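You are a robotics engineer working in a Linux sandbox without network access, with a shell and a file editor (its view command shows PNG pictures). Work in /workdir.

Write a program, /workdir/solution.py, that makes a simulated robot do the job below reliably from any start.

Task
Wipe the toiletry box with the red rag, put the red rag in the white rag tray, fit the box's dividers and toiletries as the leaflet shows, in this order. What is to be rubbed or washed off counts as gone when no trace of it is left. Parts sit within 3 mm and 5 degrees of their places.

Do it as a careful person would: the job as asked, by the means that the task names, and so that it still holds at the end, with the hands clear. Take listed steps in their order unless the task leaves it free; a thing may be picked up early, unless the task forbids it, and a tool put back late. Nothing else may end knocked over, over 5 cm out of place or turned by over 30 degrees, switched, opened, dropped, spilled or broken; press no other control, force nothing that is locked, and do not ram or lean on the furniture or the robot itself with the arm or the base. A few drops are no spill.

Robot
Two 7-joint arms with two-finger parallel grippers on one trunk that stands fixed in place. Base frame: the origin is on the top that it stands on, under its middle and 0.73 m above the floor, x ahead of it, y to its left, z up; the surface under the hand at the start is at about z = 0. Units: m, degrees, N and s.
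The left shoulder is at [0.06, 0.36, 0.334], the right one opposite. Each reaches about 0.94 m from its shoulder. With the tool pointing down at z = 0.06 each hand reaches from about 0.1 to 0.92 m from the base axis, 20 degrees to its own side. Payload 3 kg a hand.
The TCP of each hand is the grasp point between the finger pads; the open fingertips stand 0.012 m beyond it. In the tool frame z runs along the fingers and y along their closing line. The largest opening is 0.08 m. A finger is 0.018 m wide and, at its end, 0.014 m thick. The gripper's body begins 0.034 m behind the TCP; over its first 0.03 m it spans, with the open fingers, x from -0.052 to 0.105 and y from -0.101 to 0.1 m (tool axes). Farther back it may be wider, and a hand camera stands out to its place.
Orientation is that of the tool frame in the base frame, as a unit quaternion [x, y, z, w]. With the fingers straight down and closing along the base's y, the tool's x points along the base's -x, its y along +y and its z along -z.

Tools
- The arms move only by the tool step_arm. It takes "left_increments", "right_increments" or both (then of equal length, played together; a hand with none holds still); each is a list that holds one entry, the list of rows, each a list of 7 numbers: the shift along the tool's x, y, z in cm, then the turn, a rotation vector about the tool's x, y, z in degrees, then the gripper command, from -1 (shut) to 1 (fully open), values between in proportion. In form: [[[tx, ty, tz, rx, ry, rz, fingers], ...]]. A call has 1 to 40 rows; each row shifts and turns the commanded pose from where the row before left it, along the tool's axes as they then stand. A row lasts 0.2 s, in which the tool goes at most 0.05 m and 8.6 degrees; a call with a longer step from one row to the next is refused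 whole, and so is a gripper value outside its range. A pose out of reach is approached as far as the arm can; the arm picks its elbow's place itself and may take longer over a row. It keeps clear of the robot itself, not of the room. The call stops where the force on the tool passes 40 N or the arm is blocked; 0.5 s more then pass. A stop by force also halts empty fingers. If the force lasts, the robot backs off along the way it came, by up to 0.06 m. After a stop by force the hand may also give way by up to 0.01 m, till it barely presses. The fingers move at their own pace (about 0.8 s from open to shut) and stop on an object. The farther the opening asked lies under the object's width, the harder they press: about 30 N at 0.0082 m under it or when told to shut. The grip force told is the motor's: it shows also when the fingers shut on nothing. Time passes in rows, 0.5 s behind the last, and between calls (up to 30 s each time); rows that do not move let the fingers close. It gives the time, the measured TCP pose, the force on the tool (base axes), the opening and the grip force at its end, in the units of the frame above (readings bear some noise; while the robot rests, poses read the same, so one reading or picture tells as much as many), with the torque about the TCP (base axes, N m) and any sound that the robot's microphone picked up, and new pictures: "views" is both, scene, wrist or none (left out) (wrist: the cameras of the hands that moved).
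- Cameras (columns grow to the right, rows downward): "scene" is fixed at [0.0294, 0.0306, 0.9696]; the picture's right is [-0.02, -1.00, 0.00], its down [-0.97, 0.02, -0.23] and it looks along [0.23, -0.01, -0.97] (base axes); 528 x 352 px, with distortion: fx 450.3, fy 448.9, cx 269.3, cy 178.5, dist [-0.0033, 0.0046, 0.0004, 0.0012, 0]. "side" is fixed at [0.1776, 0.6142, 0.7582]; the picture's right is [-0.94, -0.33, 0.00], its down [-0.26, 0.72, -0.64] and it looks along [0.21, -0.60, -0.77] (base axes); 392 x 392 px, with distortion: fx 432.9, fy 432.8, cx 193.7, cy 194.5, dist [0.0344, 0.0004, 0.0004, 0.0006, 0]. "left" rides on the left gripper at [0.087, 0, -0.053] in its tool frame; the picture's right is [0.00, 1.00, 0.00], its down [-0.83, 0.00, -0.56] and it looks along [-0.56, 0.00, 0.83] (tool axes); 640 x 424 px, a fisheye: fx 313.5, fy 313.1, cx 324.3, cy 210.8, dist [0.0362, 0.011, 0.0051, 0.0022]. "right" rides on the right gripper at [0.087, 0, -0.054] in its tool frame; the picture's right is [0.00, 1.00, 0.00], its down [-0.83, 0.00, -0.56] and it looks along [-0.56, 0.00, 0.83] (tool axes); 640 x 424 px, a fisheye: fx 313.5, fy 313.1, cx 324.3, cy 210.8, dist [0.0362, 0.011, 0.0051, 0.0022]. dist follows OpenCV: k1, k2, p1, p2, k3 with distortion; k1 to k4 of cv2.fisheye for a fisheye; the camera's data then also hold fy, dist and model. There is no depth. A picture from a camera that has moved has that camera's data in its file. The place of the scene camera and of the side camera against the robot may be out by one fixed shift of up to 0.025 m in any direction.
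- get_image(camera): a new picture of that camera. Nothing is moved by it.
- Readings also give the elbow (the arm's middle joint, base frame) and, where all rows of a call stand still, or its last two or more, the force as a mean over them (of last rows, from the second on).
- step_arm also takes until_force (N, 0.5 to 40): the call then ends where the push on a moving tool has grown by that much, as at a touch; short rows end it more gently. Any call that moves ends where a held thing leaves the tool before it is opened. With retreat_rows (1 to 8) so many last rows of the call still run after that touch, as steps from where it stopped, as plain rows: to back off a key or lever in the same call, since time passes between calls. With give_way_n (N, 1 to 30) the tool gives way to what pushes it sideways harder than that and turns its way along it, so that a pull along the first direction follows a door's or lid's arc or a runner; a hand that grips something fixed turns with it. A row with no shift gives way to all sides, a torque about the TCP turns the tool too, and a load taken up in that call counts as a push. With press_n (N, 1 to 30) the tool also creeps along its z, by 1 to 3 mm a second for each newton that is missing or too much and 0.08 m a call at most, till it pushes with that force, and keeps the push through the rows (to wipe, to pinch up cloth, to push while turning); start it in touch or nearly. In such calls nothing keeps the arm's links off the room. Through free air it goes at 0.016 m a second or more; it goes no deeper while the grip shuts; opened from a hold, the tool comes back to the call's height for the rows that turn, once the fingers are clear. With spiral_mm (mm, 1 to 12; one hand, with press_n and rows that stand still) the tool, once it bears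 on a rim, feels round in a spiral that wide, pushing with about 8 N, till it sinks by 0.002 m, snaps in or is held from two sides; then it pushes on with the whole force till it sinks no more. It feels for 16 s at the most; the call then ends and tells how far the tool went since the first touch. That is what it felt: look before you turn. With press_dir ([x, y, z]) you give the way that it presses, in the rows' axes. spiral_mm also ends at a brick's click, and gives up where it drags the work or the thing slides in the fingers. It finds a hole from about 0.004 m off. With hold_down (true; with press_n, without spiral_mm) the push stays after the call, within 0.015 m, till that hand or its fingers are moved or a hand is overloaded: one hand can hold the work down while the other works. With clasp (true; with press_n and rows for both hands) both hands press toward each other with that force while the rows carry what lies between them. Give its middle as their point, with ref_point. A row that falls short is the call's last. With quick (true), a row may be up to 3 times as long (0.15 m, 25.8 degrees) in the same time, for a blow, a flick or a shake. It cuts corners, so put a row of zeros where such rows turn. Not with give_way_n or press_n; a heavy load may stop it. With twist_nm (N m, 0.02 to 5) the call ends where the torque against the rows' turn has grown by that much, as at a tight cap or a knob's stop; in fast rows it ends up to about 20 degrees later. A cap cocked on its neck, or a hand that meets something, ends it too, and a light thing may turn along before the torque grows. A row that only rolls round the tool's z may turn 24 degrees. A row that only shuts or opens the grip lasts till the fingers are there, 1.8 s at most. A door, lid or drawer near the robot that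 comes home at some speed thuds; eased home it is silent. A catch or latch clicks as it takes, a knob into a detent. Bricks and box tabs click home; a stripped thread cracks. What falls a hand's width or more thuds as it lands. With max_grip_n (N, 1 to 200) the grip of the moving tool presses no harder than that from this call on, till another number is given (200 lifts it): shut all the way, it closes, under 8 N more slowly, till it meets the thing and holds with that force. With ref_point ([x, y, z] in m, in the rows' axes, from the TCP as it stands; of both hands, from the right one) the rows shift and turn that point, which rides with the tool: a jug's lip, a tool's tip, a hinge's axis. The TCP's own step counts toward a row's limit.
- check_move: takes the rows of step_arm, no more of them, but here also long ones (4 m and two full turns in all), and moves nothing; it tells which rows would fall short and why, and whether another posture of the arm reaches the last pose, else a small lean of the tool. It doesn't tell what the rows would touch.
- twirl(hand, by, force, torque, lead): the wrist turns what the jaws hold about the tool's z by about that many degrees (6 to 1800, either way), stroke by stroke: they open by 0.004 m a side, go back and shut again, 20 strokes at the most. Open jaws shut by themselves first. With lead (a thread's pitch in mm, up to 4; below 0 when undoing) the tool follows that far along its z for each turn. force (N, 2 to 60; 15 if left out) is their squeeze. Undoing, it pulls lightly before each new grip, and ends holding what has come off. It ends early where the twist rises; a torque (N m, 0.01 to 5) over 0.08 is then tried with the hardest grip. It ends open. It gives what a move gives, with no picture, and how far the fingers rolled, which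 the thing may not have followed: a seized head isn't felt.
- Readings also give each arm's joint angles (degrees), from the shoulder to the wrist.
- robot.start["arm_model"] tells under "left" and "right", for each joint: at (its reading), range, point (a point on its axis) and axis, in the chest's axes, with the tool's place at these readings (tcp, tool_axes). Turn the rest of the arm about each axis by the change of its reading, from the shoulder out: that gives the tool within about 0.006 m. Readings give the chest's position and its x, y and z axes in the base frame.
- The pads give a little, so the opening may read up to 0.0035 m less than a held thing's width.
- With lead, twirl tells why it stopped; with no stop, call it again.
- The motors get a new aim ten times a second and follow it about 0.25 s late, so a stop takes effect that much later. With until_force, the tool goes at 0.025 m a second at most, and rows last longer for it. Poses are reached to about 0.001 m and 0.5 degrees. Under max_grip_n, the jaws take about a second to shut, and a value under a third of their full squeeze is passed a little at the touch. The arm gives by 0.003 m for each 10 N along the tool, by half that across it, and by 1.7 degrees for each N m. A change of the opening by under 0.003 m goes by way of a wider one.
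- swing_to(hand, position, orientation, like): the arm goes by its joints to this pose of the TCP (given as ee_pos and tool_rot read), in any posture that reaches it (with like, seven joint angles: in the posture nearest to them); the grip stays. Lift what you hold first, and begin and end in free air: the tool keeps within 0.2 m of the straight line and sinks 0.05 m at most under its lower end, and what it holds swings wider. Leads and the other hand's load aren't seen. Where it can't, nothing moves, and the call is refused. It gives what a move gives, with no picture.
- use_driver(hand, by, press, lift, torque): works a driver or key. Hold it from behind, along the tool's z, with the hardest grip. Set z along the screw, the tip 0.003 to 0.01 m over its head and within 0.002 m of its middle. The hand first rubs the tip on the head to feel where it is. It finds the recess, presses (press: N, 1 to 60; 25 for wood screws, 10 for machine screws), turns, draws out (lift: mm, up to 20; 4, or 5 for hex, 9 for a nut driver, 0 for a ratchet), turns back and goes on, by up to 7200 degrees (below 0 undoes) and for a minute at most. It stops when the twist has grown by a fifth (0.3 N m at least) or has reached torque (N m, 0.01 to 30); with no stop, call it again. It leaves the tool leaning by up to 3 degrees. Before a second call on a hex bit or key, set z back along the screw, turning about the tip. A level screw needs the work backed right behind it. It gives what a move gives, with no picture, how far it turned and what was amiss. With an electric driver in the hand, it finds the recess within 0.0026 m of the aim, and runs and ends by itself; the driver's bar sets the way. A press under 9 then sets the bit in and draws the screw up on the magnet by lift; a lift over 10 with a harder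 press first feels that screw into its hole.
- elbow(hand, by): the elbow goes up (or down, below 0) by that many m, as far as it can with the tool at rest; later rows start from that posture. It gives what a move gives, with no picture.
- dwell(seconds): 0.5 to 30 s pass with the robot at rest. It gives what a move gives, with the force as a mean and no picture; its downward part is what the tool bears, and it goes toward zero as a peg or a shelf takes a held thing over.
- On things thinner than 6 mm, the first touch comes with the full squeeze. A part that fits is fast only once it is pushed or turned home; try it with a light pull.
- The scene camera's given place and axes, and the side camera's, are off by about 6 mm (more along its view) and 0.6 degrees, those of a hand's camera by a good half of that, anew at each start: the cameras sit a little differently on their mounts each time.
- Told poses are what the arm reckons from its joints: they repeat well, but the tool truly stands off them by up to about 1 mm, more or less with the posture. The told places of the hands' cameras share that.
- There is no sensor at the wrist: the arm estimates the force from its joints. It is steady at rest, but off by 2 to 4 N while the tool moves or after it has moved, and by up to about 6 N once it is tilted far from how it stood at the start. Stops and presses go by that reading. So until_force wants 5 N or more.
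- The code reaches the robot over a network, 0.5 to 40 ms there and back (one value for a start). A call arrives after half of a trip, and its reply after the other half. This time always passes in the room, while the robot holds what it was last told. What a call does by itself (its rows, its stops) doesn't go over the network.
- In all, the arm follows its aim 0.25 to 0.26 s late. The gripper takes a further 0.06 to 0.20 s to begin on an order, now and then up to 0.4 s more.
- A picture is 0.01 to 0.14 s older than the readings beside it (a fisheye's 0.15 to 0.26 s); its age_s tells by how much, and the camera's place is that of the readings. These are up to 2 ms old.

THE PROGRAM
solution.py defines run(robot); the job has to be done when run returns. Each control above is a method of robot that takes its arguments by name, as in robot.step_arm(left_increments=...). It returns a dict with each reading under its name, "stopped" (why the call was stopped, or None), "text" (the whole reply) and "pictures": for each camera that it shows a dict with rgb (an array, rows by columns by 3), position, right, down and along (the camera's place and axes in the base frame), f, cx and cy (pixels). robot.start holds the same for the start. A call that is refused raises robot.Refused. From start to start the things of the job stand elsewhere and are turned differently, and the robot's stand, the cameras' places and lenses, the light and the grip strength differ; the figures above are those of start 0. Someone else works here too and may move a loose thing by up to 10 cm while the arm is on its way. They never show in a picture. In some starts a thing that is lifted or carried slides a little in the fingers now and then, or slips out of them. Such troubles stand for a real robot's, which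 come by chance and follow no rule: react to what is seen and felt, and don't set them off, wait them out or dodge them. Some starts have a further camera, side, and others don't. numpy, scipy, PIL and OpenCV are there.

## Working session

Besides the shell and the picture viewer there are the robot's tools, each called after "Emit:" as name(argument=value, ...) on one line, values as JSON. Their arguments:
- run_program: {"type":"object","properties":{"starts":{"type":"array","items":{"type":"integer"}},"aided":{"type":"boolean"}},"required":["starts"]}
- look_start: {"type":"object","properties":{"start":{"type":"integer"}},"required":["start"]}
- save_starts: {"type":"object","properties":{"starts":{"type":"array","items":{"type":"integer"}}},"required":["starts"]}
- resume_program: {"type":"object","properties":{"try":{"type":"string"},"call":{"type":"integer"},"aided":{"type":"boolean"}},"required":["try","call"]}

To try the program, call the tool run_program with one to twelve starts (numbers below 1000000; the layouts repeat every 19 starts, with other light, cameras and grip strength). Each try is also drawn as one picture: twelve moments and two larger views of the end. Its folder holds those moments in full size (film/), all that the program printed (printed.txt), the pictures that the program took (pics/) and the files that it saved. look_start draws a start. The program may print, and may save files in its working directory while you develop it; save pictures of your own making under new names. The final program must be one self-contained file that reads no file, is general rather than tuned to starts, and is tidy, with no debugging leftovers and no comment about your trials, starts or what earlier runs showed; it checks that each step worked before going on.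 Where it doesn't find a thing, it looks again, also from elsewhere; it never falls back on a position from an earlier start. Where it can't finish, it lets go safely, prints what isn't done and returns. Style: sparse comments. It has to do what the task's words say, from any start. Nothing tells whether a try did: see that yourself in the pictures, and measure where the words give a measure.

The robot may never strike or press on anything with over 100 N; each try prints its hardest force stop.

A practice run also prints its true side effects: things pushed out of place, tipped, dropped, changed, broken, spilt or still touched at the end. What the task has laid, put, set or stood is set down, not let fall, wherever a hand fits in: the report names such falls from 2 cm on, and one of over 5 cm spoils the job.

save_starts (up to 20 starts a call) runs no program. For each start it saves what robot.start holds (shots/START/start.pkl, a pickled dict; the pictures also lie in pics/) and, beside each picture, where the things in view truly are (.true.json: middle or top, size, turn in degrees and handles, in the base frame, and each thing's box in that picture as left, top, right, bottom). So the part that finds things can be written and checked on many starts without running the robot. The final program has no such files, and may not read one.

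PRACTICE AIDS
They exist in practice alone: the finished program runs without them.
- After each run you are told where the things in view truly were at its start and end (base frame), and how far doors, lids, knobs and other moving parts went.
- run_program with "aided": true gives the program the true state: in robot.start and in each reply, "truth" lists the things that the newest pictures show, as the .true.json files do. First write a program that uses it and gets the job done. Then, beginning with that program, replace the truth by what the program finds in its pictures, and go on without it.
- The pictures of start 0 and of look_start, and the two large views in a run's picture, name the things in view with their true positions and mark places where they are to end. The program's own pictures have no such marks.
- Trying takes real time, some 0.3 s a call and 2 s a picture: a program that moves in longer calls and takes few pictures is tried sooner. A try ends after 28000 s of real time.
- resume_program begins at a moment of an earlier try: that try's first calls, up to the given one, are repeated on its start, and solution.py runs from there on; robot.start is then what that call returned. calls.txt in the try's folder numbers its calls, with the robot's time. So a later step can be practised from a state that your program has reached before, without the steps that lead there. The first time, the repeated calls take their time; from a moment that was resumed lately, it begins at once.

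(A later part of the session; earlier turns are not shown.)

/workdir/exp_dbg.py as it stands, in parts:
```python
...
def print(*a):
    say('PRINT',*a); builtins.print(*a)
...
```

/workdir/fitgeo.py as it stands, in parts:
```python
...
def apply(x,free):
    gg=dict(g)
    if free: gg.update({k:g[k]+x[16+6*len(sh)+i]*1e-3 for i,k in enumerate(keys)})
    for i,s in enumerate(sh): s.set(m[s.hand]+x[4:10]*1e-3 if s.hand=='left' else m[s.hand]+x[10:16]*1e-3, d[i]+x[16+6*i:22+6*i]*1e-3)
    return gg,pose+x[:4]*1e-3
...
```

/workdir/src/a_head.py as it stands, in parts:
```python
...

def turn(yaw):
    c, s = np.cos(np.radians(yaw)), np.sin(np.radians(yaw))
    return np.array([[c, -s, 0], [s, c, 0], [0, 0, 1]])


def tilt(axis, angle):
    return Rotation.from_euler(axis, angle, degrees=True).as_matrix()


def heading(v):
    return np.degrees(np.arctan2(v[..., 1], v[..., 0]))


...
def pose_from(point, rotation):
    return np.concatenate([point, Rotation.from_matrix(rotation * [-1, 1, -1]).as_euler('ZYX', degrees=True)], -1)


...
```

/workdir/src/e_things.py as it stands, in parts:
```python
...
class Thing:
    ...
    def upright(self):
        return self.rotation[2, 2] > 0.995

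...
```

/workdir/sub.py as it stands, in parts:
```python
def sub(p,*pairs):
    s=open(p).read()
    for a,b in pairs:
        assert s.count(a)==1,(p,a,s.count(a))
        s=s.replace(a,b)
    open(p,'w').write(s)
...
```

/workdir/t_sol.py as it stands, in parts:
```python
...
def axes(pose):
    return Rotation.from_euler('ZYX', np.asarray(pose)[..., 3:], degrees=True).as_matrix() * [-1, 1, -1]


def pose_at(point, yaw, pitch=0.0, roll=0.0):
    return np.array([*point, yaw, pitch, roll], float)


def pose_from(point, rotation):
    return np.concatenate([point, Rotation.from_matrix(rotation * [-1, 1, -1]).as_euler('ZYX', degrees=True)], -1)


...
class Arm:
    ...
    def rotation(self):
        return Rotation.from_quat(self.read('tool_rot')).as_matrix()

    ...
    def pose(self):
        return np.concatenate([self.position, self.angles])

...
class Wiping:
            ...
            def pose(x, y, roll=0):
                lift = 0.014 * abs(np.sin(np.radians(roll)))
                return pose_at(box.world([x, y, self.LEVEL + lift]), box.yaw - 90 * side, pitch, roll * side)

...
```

```bash
cd /workdir; cat src/k_move.py src/l_fit.py
```

```text
def pose_for(arm, position, rotation):
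    """The pose that brings the arm's load to that place."""
    return arm.unwound(moved(arm.pose, arm.load.place, (position, rotation)))


def holds_well(arm, grip):
    return -0.0045 < arm.width - grip.width < 0.002


Hold = namedtuple('Hold', 'arm grip pose')


class Mover:
    """Picks parts up and sets them down."""
    SPARE = 0.018

    def __init__(self, watch):
        self.watch, self.scene = watch, watch.scene
        self.hold = self.seat = None

    def rate(self, arm, part, grips, place, spare, skip, least=0.003):
        """The poses of the grips at a place, in all their turns, and the rating of each."""
        poses = arm.unwound(moved(part.turned(np.array([g.pose for g in grips])), OWN_FRAME, place))
        ratings = np.full(poses.shape[:2], -1000.0)
        widths = np.array([g.width for g in grips])
        for width in set(widths):
            chosen = (widths == width)[:, None] & (axes(poses)[..., 2, 2] < -0.28)
            if chosen.any():
                ratings[chosen] = self.watch.rating(arm, poses[chosen], width + spare, [part, *skip], least=least)
        return poses, ratings

    def plan(self, part, position, yaw, skip=()):
        """The best hold for taking the part to that place, if there is any."""
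        best, choice = -500, None
        for arm in self.watch.arms:
            takes, take = self.rate(arm, part, part.grips, part.place, self.SPARE, skip)
            leave = self.rate(arm, part, part.grips, (position + Z * part.drop, turn(yaw)), 0.012, skip, 0.001)[1]
            total = take + (leave.max(1) + [g.merit for g in part.grips])[:, None] + 2 * (arm is self.watch.active)
            i, j = np.unravel_index(total.argmax(), total.shape)
            if total[i, j] > best:
                best, choice = total[i, j], Hold(arm, part.grips[i], takes[i, j])
        return choice

    def blockers(self, feasible, thing):
        scene = self.scene
        loose = [t for t in (scene.toiletries if thing.upright else scene.parts[::-1])
                 if t not in scene.fitted and t is not thing and t.upright
                 and (thing.upright or np.linalg.norm(t.position - thing.position) < 0.25)]
        return next((skip for n in (1, 2, 3) for skip in combinations(loose, n) if feasible(skip)), ())

    def clear_way(self, feasible, thing):
        """Makes room for work at the thing: by a closer look, or by setting parts aside."""
        result = feasible(())
        if not result:
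            self.watch.look_around(thing)
        for _ in range(4):
            result = result or feasible(())
            if result:
                return result
            loose = thing in self.scene.toiletries and thing not in self.scene.fitted and thing.upright
            if not any(self.set_aside(other) for other in [*self.blockers(feasible, thing), *[thing] * loose]):
                break
        raise Trouble(f'no room for the hand at the {thing.name}')

    def free_spots(self, thing):
        scene = self.scene
        spots = Grid([0.16, -0.3], [0.48, 0.4], 0.02).points.reshape(-1, 3)
        room = np.minimum(scene.gap(spots + Z * 0.03, [thing]), distance(spots, scene.rag.prisms()))
        slack = distance(spots, [prism(scene.box.position, scene.box.yaw, Box.L + 0.04, Box.W + 0.01, 1)], 1) - 0.06
        for other in scene.solids(thing, scene.box, scene.tray, *scene.fitted):
            apart = 0.15 if isinstance(other, Divider) or not other.upright else 0.1
            slack = np.minimum(slack, np.linalg.norm(spots - other.world(other.middle) * [1, 1, 0], axis=1) - apart)
        for arm in self.watch.arms:
            slack = np.minimum(slack, np.linalg.norm(spots[:, :2] - arm.shoulder[:2], axis=1) - 0.3)
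        away = np.linalg.norm(spots - thing.position, axis=1)
        usable = (room > thing.width / 2 + 0.014) & (slack > -0.04) & (away > 0.04)
        return spots[usable][np.argsort((away - 10 * np.minimum(slack, 0.01))[usable])]

    def set_aside(self, thing):
        for spot in self.free_spots(thing)[:40:4]:
            if self.plan(thing, spot, thing.yaw):
                arm = self.pick(thing, lambda skip: self.plan(thing, spot, thing.yaw, skip))
                if isinstance(thing, Divider):
                    self.put_away(arm)
                else:
                    self.set_down(arm, pose_for(arm, *self.carry(arm, spot, thing.yaw, 0.04)))
                return True
        return False

    def pick(self, part, plan):
        """Takes up a part with a hold that the plan gives, after a last look from close by."""
        seen_by, upright = None, part.upright
        for _ in range(10):
            if part.upright != upright:
                raise Trouble(f'the {part.name} is not as it was')
            hold, before = self.clear_way(plan, part), part.place
            if seen_by is not hold.arm:
                self.watch.find(hold.arm, part, hold.pose[3])
                seen_by = hold.arm
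            elif self.hover(part, hold):
                if not upright or self.scene.confirm(part, [self.watch.snap(hold.arm)]):
                    self.grasp(part, hold._replace(pose=hold.arm.unwound(moved(hold.pose, before, part.place))))
                    self.watch.run(hold.arm, shifted(hold.arm.pose, Z * 0.025), step=0.008)
                    return hold.arm
                seen_by = None
        raise Trouble(f'the hand does not get to the {part.name}')

    def hover(self, part, hold):
        hold.arm.opening = hold.grip.width + self.SPARE
        return self.watch.reaches(hold.arm, hold.pose, max(part.top - hold.pose[2], 0) + 0.03)

    def grasp(self, part, hold):
        watch, (arm, grip, pose) = self.watch, hold
        watch.run(arm, shifted(pose, Z * 0.03), step=0.02)
        if watch.run(arm, pose, until_force=12):
            if not part.upright:
                arm.refused.append(pose)
            raise Trouble(f'the hand met something at the {part.name}')
        arm.settle(pose)
        arm.set_fingers(0)
        if not holds_well(arm, grip):
            raise Trouble(f'the fingers did not get the {part.name}')
        across = arm.rotation[:, 1]
        touched = part.world([0, 0, part.middle[2] if grip.width == part.height else part.local(arm.position)[2]])
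        if grip.width == part.width and part.upright and not part.is_round:
            part.put(part.position, part.yaw + wrap(heading(across) - 90 - part.yaw, part.symmetry))
        part.position = part.position - across * (across @ (touched - arm.position))
        arm.load, self.hold, part.foot = part, hold, 0.0
        self.scene.fitted.pop(part, None)
        if isinstance(part, Divider) and part.upright:
            shot = watch.snap(arm)
            centre_camera(part, shot)
            self.seat = Seat(part, shot)

    def carry(self, arm, position, yaw, above):
        """Brings the load above its place, and gives the way that it is to be turned there."""
        part = arm.load
        rotations = [turn(yaw + k) for k in range(0, 360, part.symmetry)]
        poses = np.array([pose_for(arm, position + Z * part.drop, rotation) for rotation in rotations])
        ratings = self.watch.rating(arm, poses, arm.width + 0.014, [part], least=-0.002)
        ratings -= 0.02 * abs(poses[:, 3] - arm.angles[0])
        for k in np.argsort(-ratings)[:6]:
            if ratings[k] > -500 and self.watch.reaches(arm, poses[k], above):
                return position, rotations[k]
        self.put_away(arm)
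        raise Trouble(f'no way to carry the {part.name} with this hold')

    def set_down(self, arm, pose, doubt=0.0):
        """Lowers a toiletry until it stands, and lets it go."""
        watch, part = self.watch, arm.load
        level = (part.position + pose[:3] - arm.position)[2]
        if arm.position[2] > pose[2] + 0.008 and watch.lower(arm, shifted(pose, Z * 0.005), 8) > 0.03:
            raise Trouble(f'the {part.name} met something on its way down')
        if arm.position[2] < pose[2] + 0.0065:
            arm.settle(shifted(pose, Z * 0.004), 0.0005)
            watch.run(arm, shifted(pose, -Z * (0.003 + doubt)), step=0.002, until_force=6)
        part.put([*(part.position + pose[:3] - arm.position)[:2], level], part.yaw)
        self.let_go(arm)

    def let_go(self, arm):
        part, arm.load = arm.load, None
        arm.set_fingers(arm.width + 0.014)
        self.watch.run(arm, at_height(arm.pose, part.top + 0.03), step=0.02)

    def room_on_table(self, arm):
        """Poses that stand the load on the table where it can be taken up again, the best first."""
        scene, part = self.scene, arm.load
        spots = Grid([0.14, -0.4], [0.55, 0.45], 0.02).points.reshape(-1, 3)
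        fallen = [p for other in scene.parts if other is not part and not other.upright for p in other.prisms()]
        spots = spots[distance(spots, fallen, 0.2) > 0.13]
        half = np.array(part.blocks[0][1]) * [1, 1, 0] + [0.012, 0, 0]
        outline = shell(Z * 0.005 - half, Z * 0.005 + half, 0.02)
        poses, merits = [], []
        for yaw in range(0, 360, 15):
            points = spots[:, None] + outline @ turn(yaw).T
            room = np.minimum(scene.gap(points, [part], table=False), distance(points, scene.rag.prisms())).min(1)
            pose = moved(arm.pose, part.place, (0 * Z, turn(yaw)))
            poses += [shifted(pose, spot) for spot in spots[room > 0.015]]
            merits += list((300 * room - 25 * np.linalg.norm(spots - part.position, axis=1))[room > 0.015])
        if not poses:
            return []
        poses = arm.unwound(poses)
        ratings = self.watch.rating(arm, poses, arm.width + 0.02, [part], least=0.004) + merits
        return poses[[k for k in np.argsort(-ratings)[:60:6] if ratings[k] > -500]]

    def put_away(self, arm):
        """Stands the load on the table. A divider that hangs askew is levelled there in a loose grip."""
        watch, part = self.watch, arm.load
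        watch.back_off()
        pose = next((pose for pose in self.room_on_table(arm) if watch.reaches(arm, pose, 0.08)), None)
        if pose is None:
            raise Trouble(f'no room to put the {part.name} down')
        if not isinstance(part, Divider):
            return self.set_down(arm, pose, 0.004)
        spot = (part.position + pose[:3] - arm.position) * [1, 1, 0]
        watch.lower(arm, shifted(pose, Z * 0.004), 6)
        arm.move(at_height(pose, 0.022), step=0.003, until_force=14, max_grip_n=6)
        arm.rest(1, max_grip_n=200)
        part.put(spot, part.yaw)
        self.let_go(arm)


class Fitting:
    # From the leaflet: each part's place and turn in the box's frame.
    SLOTS = [([Box.SLOT_X, 0, Box.FLOOR], 90), ([-Box.SLOT_X, 0, Box.FLOOR], 90), ([0, 0, Box.FLOOR], 0)]
    CELLS = [([0, -0.033, Box.FLOOR], 0), ([0.0702, 0.033, Box.FLOOR], 0), ([-0.0702, 0.033, Box.FLOOR], 0)]

    def __init__(self, watch, mover):
        self.watch, self.mover, self.scene = watch, mover, watch.scene
        self.places = dict(zip(self.scene.parts, self.SLOTS + self.CELLS))

    def target(self, part):
        position, yaw = self.places[part]
        return self.scene.box.world(position), self.scene.box.yaw + yaw

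    def place(self, part):
        """The part's place, turned the way nearest to how the part stands."""
        box, (position, yaw) = self.scene.box, self.places[part]
        now = part.yaw - box.yaw
        return box.world(position), box.rotation @ turn(now + wrap(yaw - now, part.symmetry) * (not part.is_round))

    def sight(self, arm, error):
        """Measures the box from close by, and checks that a held divider has kept its seat."""
        part, shot = arm.load, self.watch.snap(arm)
        if isinstance(part, Divider) and not self.mover.seat.update(shot):
            self.mover.put_away(arm)
            raise Trouble(f'the {part.name} slid in the fingers')
        return self.scene.confirm(self.scene.box, [shot], 0.5, error)

    def bring(self, arm):
        """Takes the load to just above its place."""
        watch, part, box = self.watch, arm.load, self.scene.box
        for _ in range(4):
            self.mover.carry(arm, *self.target(part), 0.15 - part.drop)
            if self.sight(arm, 0.006):
                aside = -0.003 * box.rotation[:, 1] * isinstance(part, Divider)
                if watch.lower(arm, shifted(pose_for(arm, *self.place(part)), Z * 0.085 + aside)) > 0.004:
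                    raise Trouble(f'the {part.name} met something on its way down')
                if self.sight(arm, 0.0015):
                    return
            watch.find(arm, box)
        raise Trouble('the box is not where it was')

    def feel_in(self, arm, sweep):
        """Sweeps the lower end of the tilted divider into its slot, and then the other end.

        The sweeps go by position: a steady push on one end would turn the divider in the fingers.
        """
        watch, part = self.watch, arm.load
        position, rotation = self.place(part)
        # At the tall wall there is no room for a lower end, which leans outward.
        upper_end = self.scene.box.rotation[:, 1] if part.is_short else arm.position - part.position
        sign = -np.sign(rotation[:, 0] @ upper_end) or 1

        def pose(*millimetres):
            along, first_up, second_up, first_aside, second_aside = np.array([*millimetres, 0, 0][:5]) / 1000
            slope = sign * np.array([first_aside - second_aside, second_up - first_up]) / (2 * part.reach)
            shift = [sign * along, (first_aside + second_aside) / 2, Box.RIM - Box.FLOOR + (first_up + second_up) / 2]
            return pose_for(arm, position + rotation @ shift, rotation @ Rotation.from_euler('zy', slope).as_matrix())

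        def search(start, end, shares):
            wave = sweep * np.sin(np.arange(1, 37) * np.pi / 6) * np.minimum(1, np.arange(35, -1, -1) / 8)
            watch.run(arm, *[pose(*p, *np.multiply(shares, w)) for p, w in zip(np.linspace(start, end, 36), wave)])

        watch.run(arm, pose(2 * part.is_short, 6, 14), step=0.01)
        watch.run(arm, pose(-1.5, 3, 11), step=0.002)
        search([-1.5, 2, 10], [-1.5, -4.5, 4], [1, 0])
        along = -1 if part.is_short else 1.2
        if not part.is_short:
            search([-1.5, -4.5, 4], [along, -5.5, 3], [0.7, 0])
        search([along, -5.5, 2], [1.5 * along, -7, -5], [0, 1])
        watch.run(arm, pose(along, -11, -11), step=0.002, until_force=10)
        self.sight(arm, 0.0015)
        return pose(along, *[1000 * (part.drop - part.height)] * 2)

    def slide_down(self, arm, goal):
        """Slides the divider down its slots, and rocks it where it sticks."""
        for _ in range(3):
            if self.watch.lower(arm, goal, 12) < 0.008:
                return True
            self.sight(arm, 0.0015)
            k = np.arange(1, 25)[:, None]
            waves = np.sin(k * [0.55, 1.15, 0, 0, 0.8, 0]) * np.minimum(1, (24 - k) / 4)
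            self.watch.run(arm, *at_height(goal + waves * [0.0012, 0.0012, 0, 0, 1.2, 0], arm.position[2]),
                           press_n=7, press_dir=arm.downward)
        return False

    def push_home(self, arm, part):
        """Presses on the divider with the shut fingers, and tells how far it then stands above the rim."""
        below_tcp = -(finger_points(0) @ arm.rotation.T)[:, 2].min()
        flush = pose_at(self.target(part)[0] + Z * (part.height + below_tcp), *arm.angles)
        arm.set_fingers(0)
        self.watch.run(arm, shifted(flush, Z * (0.012 + part.drop)), step=0.01)
        for force in (10, 20):
            self.watch.run(arm, shifted(flush, -Z * 0.008), step=0.002, until_force=force)
            proud = arm.position[2] - flush[2]
            if proud < 0.0015:
                break
        self.watch.run(arm, shifted(flush, Z * 0.035), step=0.02)
        return proud

    def insert(self, arm):
        part = arm.load
        self.bring(arm)
        part.tries += 1
        if not self.slide_down(arm, self.feel_in(arm, min(1.5 + part.tries, 4.5))):
            self.mover.put_away(arm)
            raise Trouble(f'the {part.name} did not go into its slots')
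        part.put(self.target(part)[0] + Z * part.drop, part.yaw)
        self.mover.let_go(arm)
        proud = self.push_home(arm, part)
        position, part.rotation = self.place(part)
        part.position = position + Z * max(proud, 0)
        if proud > 0.002:
            raise Trouble(f'the {part.name} is not home')
        self.note_fitted(part)

    def note_fitted(self, part):
        box = self.scene.box
        self.scene.fitted[part] = box.local(part.position), box.rotation.T @ part.rotation

    def error(self, part):
        """How far a part is off its place, as a share of what is allowed."""
        position, rotation = self.place(part)
        turned = abs(wrap(part.yaw - heading(rotation[:, 0])))
        return max(np.linalg.norm((part.position - position)[:2]) / 0.003, turned / 5)

    def inspect(self, arm, part):
        """Measures a toiletry against the box from two sides."""
        scene, shots = self.scene, []
        for _ in range(2):
            shots.append(self.watch.view(arm, part.position, arm.angles[0] + 90 * len(shots) * arm.sign))
            if not scene.locate(scene.box, shots, 0.15):
                self.watch.search(scene.box)
                shots = []
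        if not (shots and scene.locate(part, shots, 0.03)):
            self.watch.find(arm, part)
        if self.error(part) > 5 or not part.upright:
            scene.fitted.pop(part, None)
            raise Trouble(f'the {part.name} does not stand in its cell')
        self.note_fitted(part)

    def adjust(self, part, hold=None):
        """Shifts a toiletry by what it is off, where possible with the very hold that set it down."""
        watch, mover = self.watch, self.mover
        for tries in range(6):
            self.inspect(hold.arm if hold else watch.active or watch.left, part)
            if self.error(part) < 0.5 + 0.07 * tries:
                return
            if not hold or np.linalg.norm((hold.pose[:3] - part.position)[:2]) > 0.01:
                hold = mover.clear_way(lambda skip: mover.plan(part, *self.target(part), skip), part)
            position, rotation = self.place(part)
            goal = hold.arm.unwound(moved(hold.pose, part.place, (np.r_[position[:2], part.position[2]], rotation)))
            if not (mover.hover(part, hold) and self.scene.confirm(part, [watch.snap(hold.arm)])):
                hold = None
                continue
            mover.grasp(part, hold)
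            watch.run(hold.arm, shifted(hold.pose, Z * 0.004), shifted(goal, Z * 0.004), step=0.002)
            mover.set_down(hold.arm, goal)
            self.note_fitted(part)
            hold = hold._replace(pose=goal)
        raise Trouble(f'the {part.name} is not quite in its place')

    def fit(self, part):
        if part in self.scene.fitted:
            return self.adjust(part)
        arm = self.watch.holder()
        if arm and arm.load is not part:
            self.mover.put_away(arm)
        arm = self.watch.holder() or self.mover.pick(part, lambda skip: self.mover.plan(part, *self.target(part), skip))
        if isinstance(part, Divider):
            return self.insert(arm)
        self.bring(arm)
        pose = pose_for(arm, *self.place(part))
        self.mover.set_down(arm, pose)
        self.note_fitted(part)
        self.adjust(part, self.mover.hold._replace(pose=pose))
```

```bash
cd /workdir; cat src/m_rescue.py src/n_run.py; cat exp_dbg.py exp_a.py; cat off.py off2.py replay.py
```

```text
class Rescue:
    """Stands up parts that have fallen, passing them from hand to hand where one hold will not do."""

    def __init__(self, watch, mover):
        self.watch, self.mover, self.scene = watch, mover, watch.scene

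    @staticmethod
    def handovers(pose):
        """How often a part that is held like this must change hands before it can be stood on the table."""
        down = -axes(pose)[2, 2]
        if down > 0.6 and carried(pose, HAND_BODY)[..., 2].min() > 0.006:
            return 0
        return 1 if down > -0.5 else 2

    def partners(self, part, pose, width):
        """The grips by which the other hand can take over with gain, the best first."""
        for grip in sorted([*part.grips, *part.odd_grips], key=lambda g: 100 * self.handovers(g.pose) - g.merit):
            if self.handovers(grip.pose) >= self.handovers(pose):
                break
            for other in part.turned(grip.pose[None])[0, ::max(1, 45 // part.symmetry)]:
                wide, other_wide = width + 0.02, grip.width + 0.02
                if (abs(axes(pose)[:, 2] @ axes(other)[:, 2] + 0.1) < 0.55
                        and hand_gap(pose, wide, other, other_wide) > 0.012
                        and hand_gap(other, other_wide, pose, wide) > 0.012):
                    yield grip._replace(pose=other)

    def plan(self, part, skip):
        grips, choices = part.odd_grips, []
        merits = np.array([g.merit - 14 * self.handovers(g.pose) for g in grips])
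        for arm in self.watch.arms:
            poses, ratings = self.mover.rate(arm, part, grips, part.place, Mover.SPARE, skip, 0.001)
            ratings += merits[:, None] - 12 * abs(axes(poses)[..., 2, 1]) * part.is_round
            choices += [(row.max(), Hold(arm, grip, turns[row.argmax()]))
                        for grip, turns, row in zip(grips, poses, ratings) if row.max() > -500]
        for _, hold in sorted(choices, key=lambda choice: -choice[0])[:12]:
            if not self.handovers(hold.grip.pose) or any(self.partners(part, hold.grip.pose, hold.grip.width)):
                return hold

    def meetings(self, giver, grip):
        """Poses of the giver from which the other hand can take that grip, each hand leaning to its own side."""
        part, taker = giver.load, self.watch.other(giver)
        both = np.array([giver.pose, moved(grip.pose, OWN_FRAME, part.place)])
        backs = -axes(both)[:, :, 2]
        up, side = unit(backs[0] + backs[1]), unit(backs[0] - backs[1]) * giver.sign
        before = both[:, :3].mean(0), np.stack([np.cross(side, up), side, up], 1)
        pairs = np.array([moved(both, before, (np.array(point), turn(yaw) @ tilt('y', lean)))
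                          for point in product((0.32, 0.39, 0.46), (-0.04, 0.04, 0.12), (0.26, 0.31))
                          for yaw in (0, -25, 25) for lean in (0, -20, 20)])
        ratings = 0
        for arm, poses, width in ((giver, pairs[:, 0], giver.width), (taker, pairs[:, 1], grip.width)):
            ratings += np.minimum(*(self.watch.rating(arm, arm.unwound(p), width, [part], 0, 0.03)
                                    for p in (poses, backed(poses, 0.1))))
        return [pairs[k, 0] for k in np.argsort(-ratings)[:12:4] if ratings[k] > 0]

    def take_over(self, giver, grip):
        watch, part, taker = self.watch, giver.load, self.watch.other(giver)
        pose = taker.unwound(moved(grip.pose, OWN_FRAME, part.place))
        taker.opening, watch.active = grip.width + 0.02, taker
        if not watch.reaches(taker, backed(pose, 0.1)):
            watch.active = giver
            return False
        if taker.can_follow([pose]) and not watch.run(taker, backed(pose, 0.03), pose, until_force=12):
            taker.settle(pose, 0.001)
            taker.set_fingers(0)
            if holds_well(taker, grip):
                giver.load, taker.load = None, part
        empty = giver if taker.load else taker
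        empty.set_fingers(max(empty.width + 0.02 * (empty.opening < 0.001), empty.opening))
        watch.active = empty
        watch.run(empty, backed(empty.pose, 0.1), step=0.012)
        watch.park(empty)
        watch.active = watch.other(empty)
        return empty is giver

    def hand_over(self, giver):
        part = giver.load
        held = moved(giver.pose, part.place, OWN_FRAME)
        for grip in islice(self.partners(part, held, giver.width), 0, 12, 2):
            for pose in self.meetings(giver, grip):
                if self.watch.reaches(giver, pose) and self.take_over(giver, grip):
                    return
        raise Trouble(f'the other hand cannot take over the {part.name}')

    def stand_up(self, part):
        arm = self.watch.holder() or self.mover.pick(part, partial(self.plan, part))
        while self.handovers(moved(arm.pose, part.place, OWN_FRAME)):
            self.hand_over(arm)
            arm = self.watch.holder()
        self.mover.put_away(arm)

    def tidy(self):
        self.watch.find_dropped()
        for part in sorted(self.scene.parts, key=lambda p: not any(arm.load is p for arm in self.watch.arms)):
            if part.position is not None and not part.upright:
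                self.stand_up(part)


class Job:
    def __init__(self, robot):
        self.watch = Watch(robot)
        self.scene, self.mover = self.watch.scene, Mover(self.watch)
        self.wiping, self.fitting = Wiping(self.watch, self.mover), Fitting(self.watch, self.mover)
        self.rescue = Rescue(self.watch, self.mover)
        self.steps = [('look the table over', self.watch.get_ready), ('wipe the box', self.wiping.wipe),
                      ('put the rag in its tray', self.wiping.stow),
                      *((f'fit the {part.name}', partial(self.fitting.fit, part)) for part in self.scene.parts),
                      *((f'check the {part.name}', partial(self.fitting.fit, part)) for part in self.scene.toiletries[:2])]

    def attempt(self, step):
        for _ in range(6):
            try:
                self.rescue.tidy()
                return step()
            except Trouble as trouble:
                print(f'Trying again: {trouble}')
                self.watch.back_off()
        raise Failure('too many tries')

    def do(self):
        while self.steps:
            self.attempt(self.steps[0][1])
            del self.steps[0]
            for arm in self.watch.arms:
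                arm.refused.clear()

    def withdraw(self):
        self.watch.back_off()
        if self.watch.active:
            self.watch.park(self.watch.active)


def run(robot):
    job = Job(robot)
    try:
        job.do()
    except (Failure, robot.Refused) as reason:
        print(f'Stopped: {reason}. Not done:', '; '.join(name for name, _ in job.steps))
    job.withdraw()

import pickle, time, traceback, builtins
np.set_printoptions(suppress=True,linewidth=200,precision=2)
LOG=[]; TXT=[]
def say(*a):
    TXT.append(' '.join(str(x) for x in a))
def print(*a):
    say('PRINT',*a); builtins.print(*a)
def snap(self,arm):
    import sys
    r=self.robot.get_image(camera=arm.side); pic=r['pictures'][arm.side]
    f=sys._getframe(1); tag=f.f_code.co_name+'<'+f.f_back.f_code.co_name
    sc=self.scene
    LOG.append(dict(name=len(LOG),tag=tag,side=arm.side,pic=pic,truth=r.get('truth'),pose=arm.pose,pos=arm.position,rot=arm.rotation,width=arm.width,mount=arm.mount.copy(),clock=arm.state['clock'],
        load=arm.load.name if arm.load else None,belief={t.name:(t.position.copy(),t.rotation.copy()) for t in sc.solids()}))
    say('t%.0f'%arm.state['clock'],'snap',len(LOG)-1,tag,arm.side,np.round(arm.pose[:3]*1e3,1),np.round(arm.pose[3:],1),'w%.1f'%(arm.width*1e3),
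        'HELD '+arm.load.name+' '+cmp(arm.load) if isinstance(arm.load,Thing) else '')
    shot=Shot(pic,arm); self.scene.clutter.carve(shot); return shot
Hands.snap=snap
_play=Arm.play
def play(self,rows,**o):
    s=_play(self,rows,**o)
    snd=[l[:120] for l in self.state['text'].split('\n') if 'sound' in l or 'heard' in l or 'microph' in l]
    if s or o or snd: say('t%.0f'%self.state['clock'],'  play',self.side,len(rows),{k:v for k,v in o.items() if k!='press_dir'},np.round(self.position*1e3,1),'F',self.read('force'),'w%.1f'%(self.width*1e3),(s or '')[:90],*snd)
    return s
Arm.play=play
def can_follow(self,way):
    poses = between([self.pose, *way], 0.12, 30.0)
    try: reply = self.robot.check_move(**{f'{self.side}_increments': [self.rows(poses)]})
    except self.robot.Refused as e:
        say('   check refused',e); return False
    if f'{self.side} hand would fall short' in reply['text']:
        say('   check',self.side,self.pose.round(2),way[-1].round(2),reply['text'][:260]); return False
    return True
Arm.can_follow=can_follow
def tr(name,near=None):
    c=[t for t in LOG[-1]['truth'] or [] if t['name'] in name and 'centre' in t]
    if near is not None: c.sort(key=lambda t:np.linalg.norm(np.array(t['centre'])-near))
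    return c[0] if c else None
def cen(t): return t.world(Z*t.blocks[-1][1][2]/2 if not isinstance(t,Box) else Z*.04)
def cmp(t):
    o=tr(t.name,t.position)
    if o is None: return '-'
    return 'err %s yaw %.1f tilt %s/%.0f'%(np.round((cen(t)-o['centre'])*1e3,1),wrap(t.yaw-o['yaw'],t.symmetry if not t.is_round else 1e-9),o.get('tilt'),np.degrees(np.arccos(min(1,t.rotation[2,2]))))
def logged(cls,name,after=None):
    f=getattr(cls,name)
    def g(self,*a,**k):
        r=f(self,*a,**k); say('    ',name,*[getattr(x,'name','') for x in a],'->',r if isinstance(r,(bool,float,np.bool_,np.floating)) else '',after(self,*a) if after else ''); return r
    setattr(cls,name,g)
logged(Scene,'confirm',lambda s,t,*a:cmp(t)); logged(Scene,'locate',lambda s,t,*a:cmp(t) if isinstance(t,Thing) and t.position is not None and t is not s.tray else '')
logged(Wiping,'dust_left'); logged(Wiping,'is_stowed'); logged(Fitting,'push_home'); logged(Fitting,'slide_down'); logged(Mover,'put_away'); logged(Mover,'set_aside'); logged(Watch,'look_around')
logged(Seat,'update',lambda s,shot:cmp(s.part)+' off %s'%((s.part.local(shot.tcp)-s.tcp)*1e3).round(1))
def off_place(self,arm,p):
    o=tr(p.name); b=tr('toiletry box'); pos=self.scene.box.local(p.position)-self.places[p][0]
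    return 'seen off %s e%.2f'%((pos*1e3).round(1),self.error(p))+(' true off %s yaw %.1f'%(((np.array(o['centre'])-b['centre'])@turn(b['yaw'])-self.places[p][0])[:2]*1e3,wrap(o['yaw']-b['yaw'],90)) if o and b else '')
logged(Fitting,'inspect',off_place)
_fit=Fitting.fit
def fit_(self,part):
    say('=====',part.name); return _fit(self,part)
Fitting.fit=fit_
_run=run
def run(robot):
    try: _run(robot)
    except Exception as e:
        say(traceback.format_exc()); builtins.print(repr(e))
    builtins.print('clock %.0f, %d pictures'%(max(e['clock'] for e in LOG),len(LOG)))
    pickle.dump(LOG,open('log.pkl','wb')); open('trace.txt','w').write('\n'.join(TXT)+'\n')
_check=Hands.check_load
def check_load(self,arm):
    load=arm.load
    try: _check(self,arm)
    except Trouble as e:
        if load is self.scene.rag: raise
        builtins.print(e,'t%.0f'%arm.state['clock'],np.round(arm.position*1e3)); say('FELL',load.name)
        where=arm.position*[1,1,0]; load.position=None
        arm.opening=0.08; arm.move(at_height(arm.pose,0.25))
        for k in (0,90,-90):
            self.look_at(arm,where,0.3,arm.azimuth(where)+k)
        self.survey()
        raise Failure('fell')
Hands.check_load=check_load
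# offline: scene from the logs, planner checks
import os,sys; os.system('cat src/*.py > t_sol.py')
from data import *
import t_sol as S, time
from t_sol import *
np.set_printoptions(suppress=True,linewidth=220,precision=3)
class FR:
    class Refused(Exception): pass
    def __init__(s,k): s.start=pickle.load(open(f'shots/{k}/start.pkl','rb'))
def build(s,log):
    w=Watch(FR(s)); sh,arms=shots(log,S); sc=w.scene
    use=[sh[k] for k in 's0 s1 s2 box0 box1 lbox0 lbox1'.split()]
    for x in use: sc.clutter.carve(x)
    sc.box.put(*candidates(sc.box,use[:3],True,count=1)[0][1:]); calibrate(sc.box,use)
    ok=[sc.locate(t,use) for t in (sc.box,sc.tray,sc.rag,sc.long,*sc.shorts,*sc.toiletries)]
    return w,ok
def cmap(sc):
    h=(sc.clutter.shape()*np.arange(1,30)).max(2).astype(float)
    im=cv2.applyColorMap(np.uint8(h*8.5),cv2.COLORMAP_JET); im[h==0]=0
    im=cv2.resize(im,None,fx=3,fy=3,interpolation=cv2.INTER_NEAREST)
    for t in sc.solids():
        for p in t.world(t.surface()):
            i,j=((p[:2]-[-.1,-.75])/.01*3+1).astype(int); im[i,j]=255
    for p in sc.rag.cells[::5]:
        i,j=((p[:2]-[-.1,-.75])/.01*3+1).astype(int); im[i,j]=(255,0,255)
    return im[::-1,::-1]
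if __name__=='__main__':
    from dbg import sheet
    ims=[];W={}
    for s,log in logs():
        t=time.time(); w,ok=build(s,log); print(s,all(ok) or ok,round(time.time()-t,1)); ims.append(cmap(w.scene)); W[s]=w.scene
    pickle.dump(W,open('v/scenes.pkl','wb')); sheet(ims,3)
from off import *
W=pickle.load(open('v/scenes.pkl','rb'))
only=[int(a) for a in sys.argv[1:]]
for s,sc in W.items():
    if only and s not in only: continue
    t0=time.time()
    w=Watch(FR(s)); w.scene=sc; m=Mover(w); wi=Wiping(w,m); f=Fitting(w,m); out=[]; w.look_around=lambda t:out.append('LOOK')
    def aside(th):
        for spot in m.free_spots(th)[:40:4]:
            if m.plan(th,spot,th.yaw):
                out.append('ASIDE %s->%s'%(th.name[:4],spot[:2].round(2))); th.put(spot,th.yaw); return True
        out.append('NOSPOT '+th.name[:4]); return False
    m.set_aside=aside
    try:
        a=wi.choose_arm(); out.append('wipe %s %s'%(a.side[0],[(int(wi.pinch_pose(a)[1]),int(wi.laying_pose(a)[1]),int(wi.strokes(a)[0])) for a in w.arms]))
    except Trouble as e: out.append('WIPE FAIL %s'%[(int(wi.pinch_pose(a)[1]),int(wi.laying_pose(a)[1]),int(wi.strokes(a)[0]),int(wi.strokes(a,sc.toiletries)[0])) for a in w.arms])
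    sc.rag.cells=sc.rag.cells-sc.rag.position+sc.tray.position
    for p in sc.parts:
        try:
            m.clear_way(lambda skip:m.plan(p,*f.target(p),skip),p)
            a,g,pose=m.plan(p,*f.target(p))
            out.append('%s:%s p%d h%.0f g%.0f'%(p.name[:3],a.side[0],pose[4],1e3*(pose[2]-p.position[2]),1e3*sc.clearance(pose[None],g.width+.018,[p])[0]))
        except Trouble: out.append('FAIL '+p.name)
        p.put(*f.target(p)); sc.fitted[p]=(np.array(f.places[p][0]),turn(f.places[p][1]))
    print(s,round(time.time()-t0),' | '.join(out),flush=True)
# scene from a run's first pictures
from off import *
from t2 import tru
import glob
def load(run): return pickle.load(open(f'runs/{run}/log.pkl','rb'))
def shot_of(w,e):
    a=w.left if e['side']=='left' else w.right
    a.state=dict(a.state); a.state[a.side+'_ee_pos']=e['pos']; a.state[a.side+'_tool_rot']=Rotation.from_matrix(e['rot']).as_quat(); a.state[a.side+'_gripper_width']=e['width']
    a.angles=e['pose'][3:].copy(); a.mount=e['mount'].copy(); return Shot(e['pic'],a)
def stock(run,n=7):
    log=load(run); w=Watch(FR(0)); sc=w.scene; use=[shot_of(w,e) for e in log[:n]]
    for x in use: sc.clutter.carve(x)
    sc.box.put(*candidates(sc.box,use[:3],True,count=1)[0][1:]); calibrate(sc.box,use[:7])
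    ok=[sc.locate(t,use[:7]) for t in (sc.box,sc.tray,sc.rag,sc.long,*sc.shorts,*sc.toiletries)]
    return w,log,ok
```

```bash
cd /workdir; sed -i 's/t.world(t.surface())/t.world(t.surface)/' off.py; time python3 off.py && time python3 off2.py; cat data.py; ls runs | tail -30
```

```text
1 True 8.7
2 True 9.0
3 True 9.6
4 True 9.4
5 True 9.2
6 True 9.8
8 True 9.4
9 True 9.2
10 True 9.1
11 True 9.6
13 True 9.3
14 True 10.1
16 True 9.1
17 True 9.1
18 True 9.3
import pickle,glob,json,numpy as np,re
def truth(start):
    T={}
    for f in sorted(glob.glob(f'/workdir/shots/{start%19}/pics/*.true.json')):
        for t in json.load(open(f))['things']:
            if 'centre' not in t: continue
            L=T.setdefault(t['name'],[])
            if not any(np.allclose(t['centre'],u['centre'],atol=.003) for u in L): L.append(t)
    return T
def logs(pat='runs/01[01]_start*'):
    out=[]
    for d in glob.glob('/workdir/'+pat):
        out.append((int(re.search(r'start(\d+)',d).group(1)),d))
    for s,d in sorted(out): yield s,pickle.load(open(d+'/log.pkl','rb'))
class FakeArm:
    def __init__(s,side): s.side=side; s.mount=np.zeros(6); s.table_colour=np.array([90.,100,92])
def shots(log,S):
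    arms={k:FakeArm(k) for k in('left','right')}; out={}
    for e in log:
        a=arms[e['side']]; a.pose=e['pose']; a.position=e['pos']; a.rotation=e['rot']; a.width=e['width']
        out[e['name']]=S.Shot(e['pic'],a)
    return out,arms
019_start1
019_start2
019_start3
019_start4
019_start5
019_start8
020_start19
020_start20
020_start21
020_start22
020_start23
020_start24
020_start25
020_start26
020_start27
020_start28
020_start29
020_start30
021_start19
021_start2
021_start22
021_start23
021_start24
021_start25
021_start27
021_start29
021_start30
021_start35
021_start4
021_start5
real	2m20.899s
user	2m26.940s
sys	0m1.098s
Traceback (most recent call last):
  File "/workdir/off2.py", line 20, in <module>
    m.clear_way(lambda skip:m.plan(p,*f.target(p),skip),p)
    ~~~~~~~~~~~^^^^^^^^^^^^^^^^^^^^^^^^^^^^^^^^^^^^^^^^^^^
  File "/workdir/t_sol.py", line 1695, in clear_way
    result = feasible(())
  File "/workdir/off2.py", line 20, in <lambda>
    m.clear_way(lambda skip:m.plan(p,*f.target(p),skip),p)
                            ~~~~~~^^^^^^^^^^^^^^^^^^^^^
  File "/workdir/t_sol.py", line 1678, in plan
    takes, take = self.rate(arm, part, part.grips, part.place, self.SPARE, skip)
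                  ~~~~~~~~~^^^^^^^^^^^^^^^^^^^^^^^^^^^^^^^^^^^^^^^^^^^^^^^^^^^^^
  File "/workdir/t_sol.py", line 1665, in rate
    poses = arm.unwound(moved(part.turned(np.array([g.pose for g in grips])), OWN_FRAME, place))
                        ~~~~~^^^^^^^^^^^^^^^^^^^^^^^^^^^^^^^^^^^^^^^^^^^^^^^^^^^^^^^^^^^^^^^^^^
  File "/workdir/t_sol.py", line 71, in moved
    return pose_from(after[0] + (poses[..., :3] - before[0]) @ change.T, change @ axes(poses))
                                                                                  ~~~~^^^^^^^
  File "/workdir/t_sol.py", line 49, in axes
    return Rotation.from_euler('ZYX', np.asarray(pose)[..., 3:], degrees=True).as_matrix() * [-1, 1, -1]
           ~~~~~~~~~~~~~~~~~~~^^^^^^^^^^^^^^^^^^^^^^^^^^^^^^^^^^^^^^^^^^^^^^^^
  File "scipy/spatial/transform/_rotation.pyx", line 1428, in scipy.spatial.transform._rotation.Rotation.from_euler
  File "scipy/spatial/transform/_rotation.pyx", line 541, in scipy.spatial.transform._rotation._format_angles
ValueError: Expected `angles` to be at most 2-dimensional with width equal to number of axes specified, got (132, 2, 3) for shape

real	0m2.569s
user	0m2.638s
sys	0m0.101s
```

```bash
cd /workdir; cat sub.py; python3 - <<'E'
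from sub import *
sub('src/a_head.py',
("""def turn(yaw):
    c, s = np.cos(np.radians(yaw)), np.sin(np.radians(yaw))
    return np.array([[c, -s, 0], [s, c, 0], [0, 0, 1]])


def tilt(axis, angle):
    return Rotation.from_euler(axis, angle, degrees=True).as_matrix()
""","""def about(axis, angle):
    a, cross = np.radians(angle)[..., None, None], np.cross(np.eye(3), axis)
    return np.eye(3) + np.sin(a) * cross + (1 - np.cos(a)) * (cross @ cross)


def turn(yaw):
    return about(Z, yaw)
"""),
("""    return Rotation.from_euler('ZYX', np.asarray(pose)[..., 3:], degrees=True).as_matrix() * [-1, 1, -1]
""","""    return turn(pose[..., 3]) @ about(Y, pose[..., 4]) @ about(X, pose[..., 5]) * [-1, 1, -1]
"""),
("""    return np.concatenate([point, Rotation.from_matrix(rotation * [-1, 1, -1]).as_euler('ZYX', degrees=True)], -1)
""","""    yaw = heading(-rotation[..., 0])
    rest = turn(-yaw) @ rotation
    angles = np.stack([yaw, heading(rest[..., ::2, 0] * [-1, 1]), heading(rest[..., 1, 1:])], -1)
    return np.concatenate([point, angles], -1)
"""))
E
grep -n "tilt(" src/*.py; grep -n "from_euler" src/*.py
```

```text
def sub(p,*pairs):
    s=open(p).read()
    for a,b in pairs:
        assert s.count(a)==1,(p,a,s.count(a))
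        s=s.replace(a,b)
    open(p,'w').write(s)
def between(p,a,b,new):
    s=open(p).read(); i=s.index(a); j=s.index(b,i) if b else len(s); open(p,'w').write(s[:i]+new+s[j:])
src/e_things.py:216:    lookalikes = [np.eye(3), tilt('x', 180)]
src/e_things.py:284:    lookalikes = [np.eye(3), tilt('x', 180)]
src/f_find.py:74:    rotations = shaken(np.tile(tilt('x', 90), (n, 1, 1)), random.choice([0, 0, 10, 25, 70], (n, 1)))
src/f_find.py:75:    rotations = tilt('z', random.uniform(0, 360, (n, 1))) @ rotations
src/m_rescue.py:48:        pairs = np.array([moved(both, before, (np.array(point), turn(yaw) @ tilt('y', lean)))
src/f_find.py:249:            points = Rotation.from_euler('yz', [pivot, bend], degrees=True).apply(self.points)
src/f_find.py:257:        part.rotation = rotation @ Rotation.from_euler('y', pivot, degrees=True).as_matrix()
src/l_fit.py:59:            return pose_for(arm, position + rotation @ shift, rotation @ Rotation.from_euler('zy', slope).as_matrix())
```

```bash
cd /workdir; sed -i "s/tilt('x', /about(X, /; s/tilt('y', /about(Y, /; s/tilt('z', random.uniform(0, 360, (n, 1)))/turn(random.uniform(0, 360, n))/" src/*.py
python3 - <<'E'
from sub import *
sub('src/f_find.py',("Rotation.from_euler('yz', [pivot, bend], degrees=True).apply(self.points)","self.points @ (turn(bend) @ about(Y, pivot)).T"),
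("rotation @ Rotation.from_euler('y', pivot, degrees=True).as_matrix()","rotation @ about(Y, pivot)"))
E
cat src/*.py > t_sol.py; python3 - <<'E'
from t_sol import *
r=np.random.default_rng(0); p=np.c_[r.normal(size=(100,3)),r.uniform(-180,180,(100,3))]
print(abs(axes(p)-Rotation.from_euler('ZYX',p[:,3:],degrees=True).as_matrix()*[-1,1,-1]).max())
p[:10,4]=90
print(abs(axes(pose_from(p[:,:3],axes(p)))-axes(p)).max(), pose_from(X,axes(pose_at(X,20,30,-40))))
E
time python3 off2.py
```

```text
4.440892098500626e-16
5.273559366969494e-16 [  1.   0.   0.  20.  30. -40.]
1 8 wipe r [(8, 16, 14), (14, 18, 19)] | fir:l p9 h29 g4 | sec:l p10 h29 g4 | lon:l p10 h38 g13 | bal:r p43 h64 g26 | lot:r p10 h78 g34 | ton:l p43 h88 g13
2 7 wipe r [(18, 20, 16), (20, 21, 23)] | fir:r p10 h29 g4 | sec:l p10 h29 g4 | lon:l p0 h33 g8 | bal:r p57 h64 g18 | lot:l p31 h78 g6 | ton:l p43 h88 g40
3 10 wipe r [(16, 21, 4), (20, 23, 15)] | fir:l p20 h33 g4 | sec:l p20 h33 g5 | LOOK | FAIL long divider | bal:l p10 h64 g22 | lot:l p10 h78 g5 | ton:l p44 h88 g16
4 8 wipe r [(18, 19, -1000), (21, 17, 23)] | fir:l p10 h29 g4 | sec:r p10 h29 g4 | lon:r p10 h38 g13 | bal:r p0 h64 g40 | lot:r p32 h78 g19 | ton:l p44 h88 g8
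5 8 wipe l [(18, 21, 23), (20, 18, 23)] | fir:l p10 h29 g4 | sec:l p10 h29 g4 | lon:l p0 h33 g9 | bal:l p-10 h64 g18 | lot:r p10 h78 g21 | ton:l p44 h88 g40
6 8 wipe r [(19, 21, -1000), (22, 16, 21)] | fir:r p0 h42 g5 | sec:r p0 h42 g5 | lon:r p10 h38 g12 | bal:l p32 h64 g21 | lot:r p10 h78 g40 | ton:r p72 h120 g9
8 8 wipe r [(19, 21, 21), (21, 23, 23)] | fir:l p0 h42 g5 | sec:l p0 h42 g5 | lon:l p0 h33 g9 | bal:r p58 h64 g7 | lot:l p32 h78 g11 | ton:l p44 h88 g21
9 8 wipe r [(17, 21, 11), (20, 17, 23)] | fir:r p10 h29 g4 | sec:r p10 h29 g4 | lon:l p0 h33 g9 | bal:r p9 h64 g16 | lot:l p10 h78 g21 | ton:r p43 h88 g29
10 8 wipe r [(9, 21, 18), (11, 18, 23)] | fir:l p9 h29 g4 | sec:r p0 h29 g5 | lon:r p0 h33 g9 | bal:l p20 h64 g31 | lot:r p10 h78 g40 | ton:r p20 h106 g11
11 8 wipe r [(12, 21, 20), (18, 23, 22)] | fir:l p10 h29 g4 | sec:l p10 h29 g4 | lon:l p0 h33 g9 | bal:r p10 h64 g23 | lot:l p44 h78 g20 | ton:r p32 h120 g14
13 8 wipe r [(19, 20, -1000), (20, 21, 20)] | fir:r p10 h33 g4 | sec:r p9 h29 g3 | lon:l p0 h33 g8 | bal:l p-10 h64 g19 | lot:l p-20 h78 g11 | ton:r p43 h88 g39
14 8 wipe l [(18, 18, 21), (19, 21, 19)] | fir:l p10 h29 g4 | sec:l p10 h29 g4 | lon:l p0 h33 g9 | bal:l p-10 h64 g17 | lot:l p32 h78 g19 | ton:l p43 h88 g25Traceback (most recent call last):
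  File "/workdir/off2.py", line 20, in <module>
    m.clear_way(lambda skip:m.plan(p,*f.target(p),skip),p)
    ~~~~~~~~~~~^^^^^^^^^^^^^^^^^^^^^^^^^^^^^^^^^^^^^^^^^^^
  File "/workdir/t_sol.py", line 1706, in clear_way
    if not any(self.set_aside(other) for other in [*self.blockers(feasible, thing), *[thing] * loose]):
                                                                                     ~~~~~~~~^~~~~~~
TypeError: can't multiply sequence by non-int of type 'numpy.bool'

real	1m46.573s
user	1m45.791s
sys	0m0.286s
```

```bash
cd /workdir; python3 - <<'E'
from sub import *
sub('src/e_things.py',("return self.rotation[2, 2] > 0.995","return bool(self.rotation[2, 2] > 0.995)"))
E
time python3 off2.py 16 17 18
```

```text
16 11 wipe l [(13, 20, 19), (14, 23, 21)] | fir:r p19 h33 g3 | sec:r p10 h29 g4 | lon:l p0 h33 g10 | LOOK | ASIDE balm->[ 0.46 -0.14] | bal:l p10 h64 g22 | lot:r p10 h78 g15 | ton:l p44 h88 g18
17 8 wipe r [(13, 18, -1000), (18, 18, 23)] | fir:r p20 h33 g4 | sec:r p9 h29 g3 | lon:l p10 h38 g12 | bal:r p10 h64 g29 | lot:l p10 h78 g29 | ton:l p43 h88 g20
18 8 wipe l [(18, 21, 22), (21, 18, 23)] | fir:l p10 h29 g4 | sec:l p9 h29 g4 | lon:l p0 h33 g9 | bal:l p10 h64 g36 | lot:l p0 h78 g18 | ton:l p44 h88 g30
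real	0m27.428s
user	0m27.229s
sys	0m0.239s
```

```bash
cd /workdir; cat t11.py; tail -5 runs/021_start19/calls.txt; grep -n "FELL" -B6 -A3 runs/021_start19/trace.txt | cut -c1-220; grep -n "FELL" -B6 -A3 runs/021_start24/trace.txt | cut -c1-220; grep -n "left the tool" runs/0*/calls.txt | cut -c1-200
```

```text
from replay import *
def draw(sh,part):
    im=np.uint8(np.clip(sh.rgb,0,255))[:,:,::-1].copy(); k=3; im=cv2.resize(im,None,fx=k,fy=k,interpolation=cv2.INTER_CUBIC)
    for e in part.outline(part.local(sh.origin)):
        for p in sh.project(part.world(e[0])): cv2.circle(im,tuple(np.int32((p+.5)*k)),1,(0,0,255),-1)
    c=np.int32(np.clip(sh.project(part.world(part.middle))*k,220,np.array(im.shape[1::-1])-220)); return im[c[1]-220:c[1]+220,c[0]-220:c[0]+220]
if __name__=='__main__':
    ims=[]
    for run,name,i in (('021_start19','long divider',28),('021_start24','lotion bottle',42)):
        log=load(run); w=Watch(FR(0)); sc=w.scene; shots=[shot_of(w,e) for e in log[i:i+3]]
        for t in (sc.box,*sc.parts):
            if t.name in log[i]['belief']: t.position,t.rotation=log[i]['belief'][t.name]
        part=[p for p in sc.parts if p.name==name][0]; part.foot=0; c=log[i]['pos']*[1,1,0]
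        t=time.time(); print([(round(s,2),m) for s,m,r in tumbles(part,shots,c,.2)],time.time()-t)
        t=time.time(); print(sc.locate_fallen(part,shots,c),part.world(part.middle),np.degrees(np.arccos(part.rotation[2,2])),time.time()-t,[x for x in log[i]['truth'] if x['name']==name])
        print([fit(part,[s],spread(1e-5),(1.5,),(),True) for s in shots])
        ims.append(np.hstack([draw(s,part) for s in shots]))
    cv2.imwrite('v/m.png',np.vstack(ims))
192 350.0 s check_move
193 351.9 s step_arm
194 351.9 s get_image
195 352.0 s check_move
196 353.9 s step_arm
140-     locate toner bottle   -> True err [-1.5 -0.9 -0. ] yaw 0.9 tilt 0/0
141-t310 snap 26 pick<fit left [ 274.9 -209.5   82.1] [-186.7   10.     0. ] w24.1 
142-     confirm long divider  -> True err [-1.5 -1.   0.7] yaw 0.2 tilt 0/0
143-t312   play left 1 {'until_force': 12} [ 274.4 -209.8   46.6] F [-0.5 -1.8  1.1] w24.1 
144-t314 snap 27 grasp<pick left [ 274.4 -209.7   46.7] [-186.8   10.     0. ] w5.8 HELD long divider err [-1.5 -0.7  0.7] yaw 0.1 tilt 0/0
145-t317   play left 15 {} [ 263.9 -161.3  161.9] F [-0.8  0.1  0.2] w0.0 stopped in row 8 (left hand): the held thing left the tool; the commanded pose is now the 
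146:FELL long divider
147-t323 snap 28 look_at<check_load left [ 279.8 -201.5  206.6] [-68.6  34.    0. ] w79.6 
148-t327 snap 29 look_at<check_load left [ 303.1 -145.5  208.2] [21.4 34.   0. ] w79.6 
149-t333 snap 30 look_at<check_load left [ 242.7 -169.7  218.1] [-158.6   22.     0. ] w79.6 
183-     confirm lotion bottle   -> True err [0.7 1.2 0. ] yaw 0.0 tilt 0/0
184-     locate lotion bottle   -> True err [0.7 1.2 0. ] yaw 0.0 tilt 0/0
185-t488 snap 41 pick<fit left [ 474.7 -201.2  139.8] [-180.   10.    0.] w55.9 
186-     confirm lotion bottle  -> True err [2.2 1.9 0.7] yaw 0.0 tilt 0/0
187-t491   play left 1 {'until_force': 12} [ 475.5 -200.3   78.1] F [ 0.2 -2.7  0.4] w55.9 
188-t500   play left 29 {} [ 468.5 -152.4  283.9] F [ 0.1 -1.2 -0.2] w0.0 stopped in row 12 (left hand): the held thing left the tool; the commanded pose is now the heard: thud
189:FELL lotion bottle
190-t505 snap 42 look_at<check_load left [ 482.2 -169.7  218.6] [-51.4  22.    0. ] w79.9 
191-t512 snap 43 look_at<check_load left [ 493.5 -118.3  207.2] [53.6 34.   0. ] w79.9 
192-t522 snap 44 look_at<check_load left [ 435.7 -177.8  207.2] [-141.4   34.     0. ] w79.9 
```

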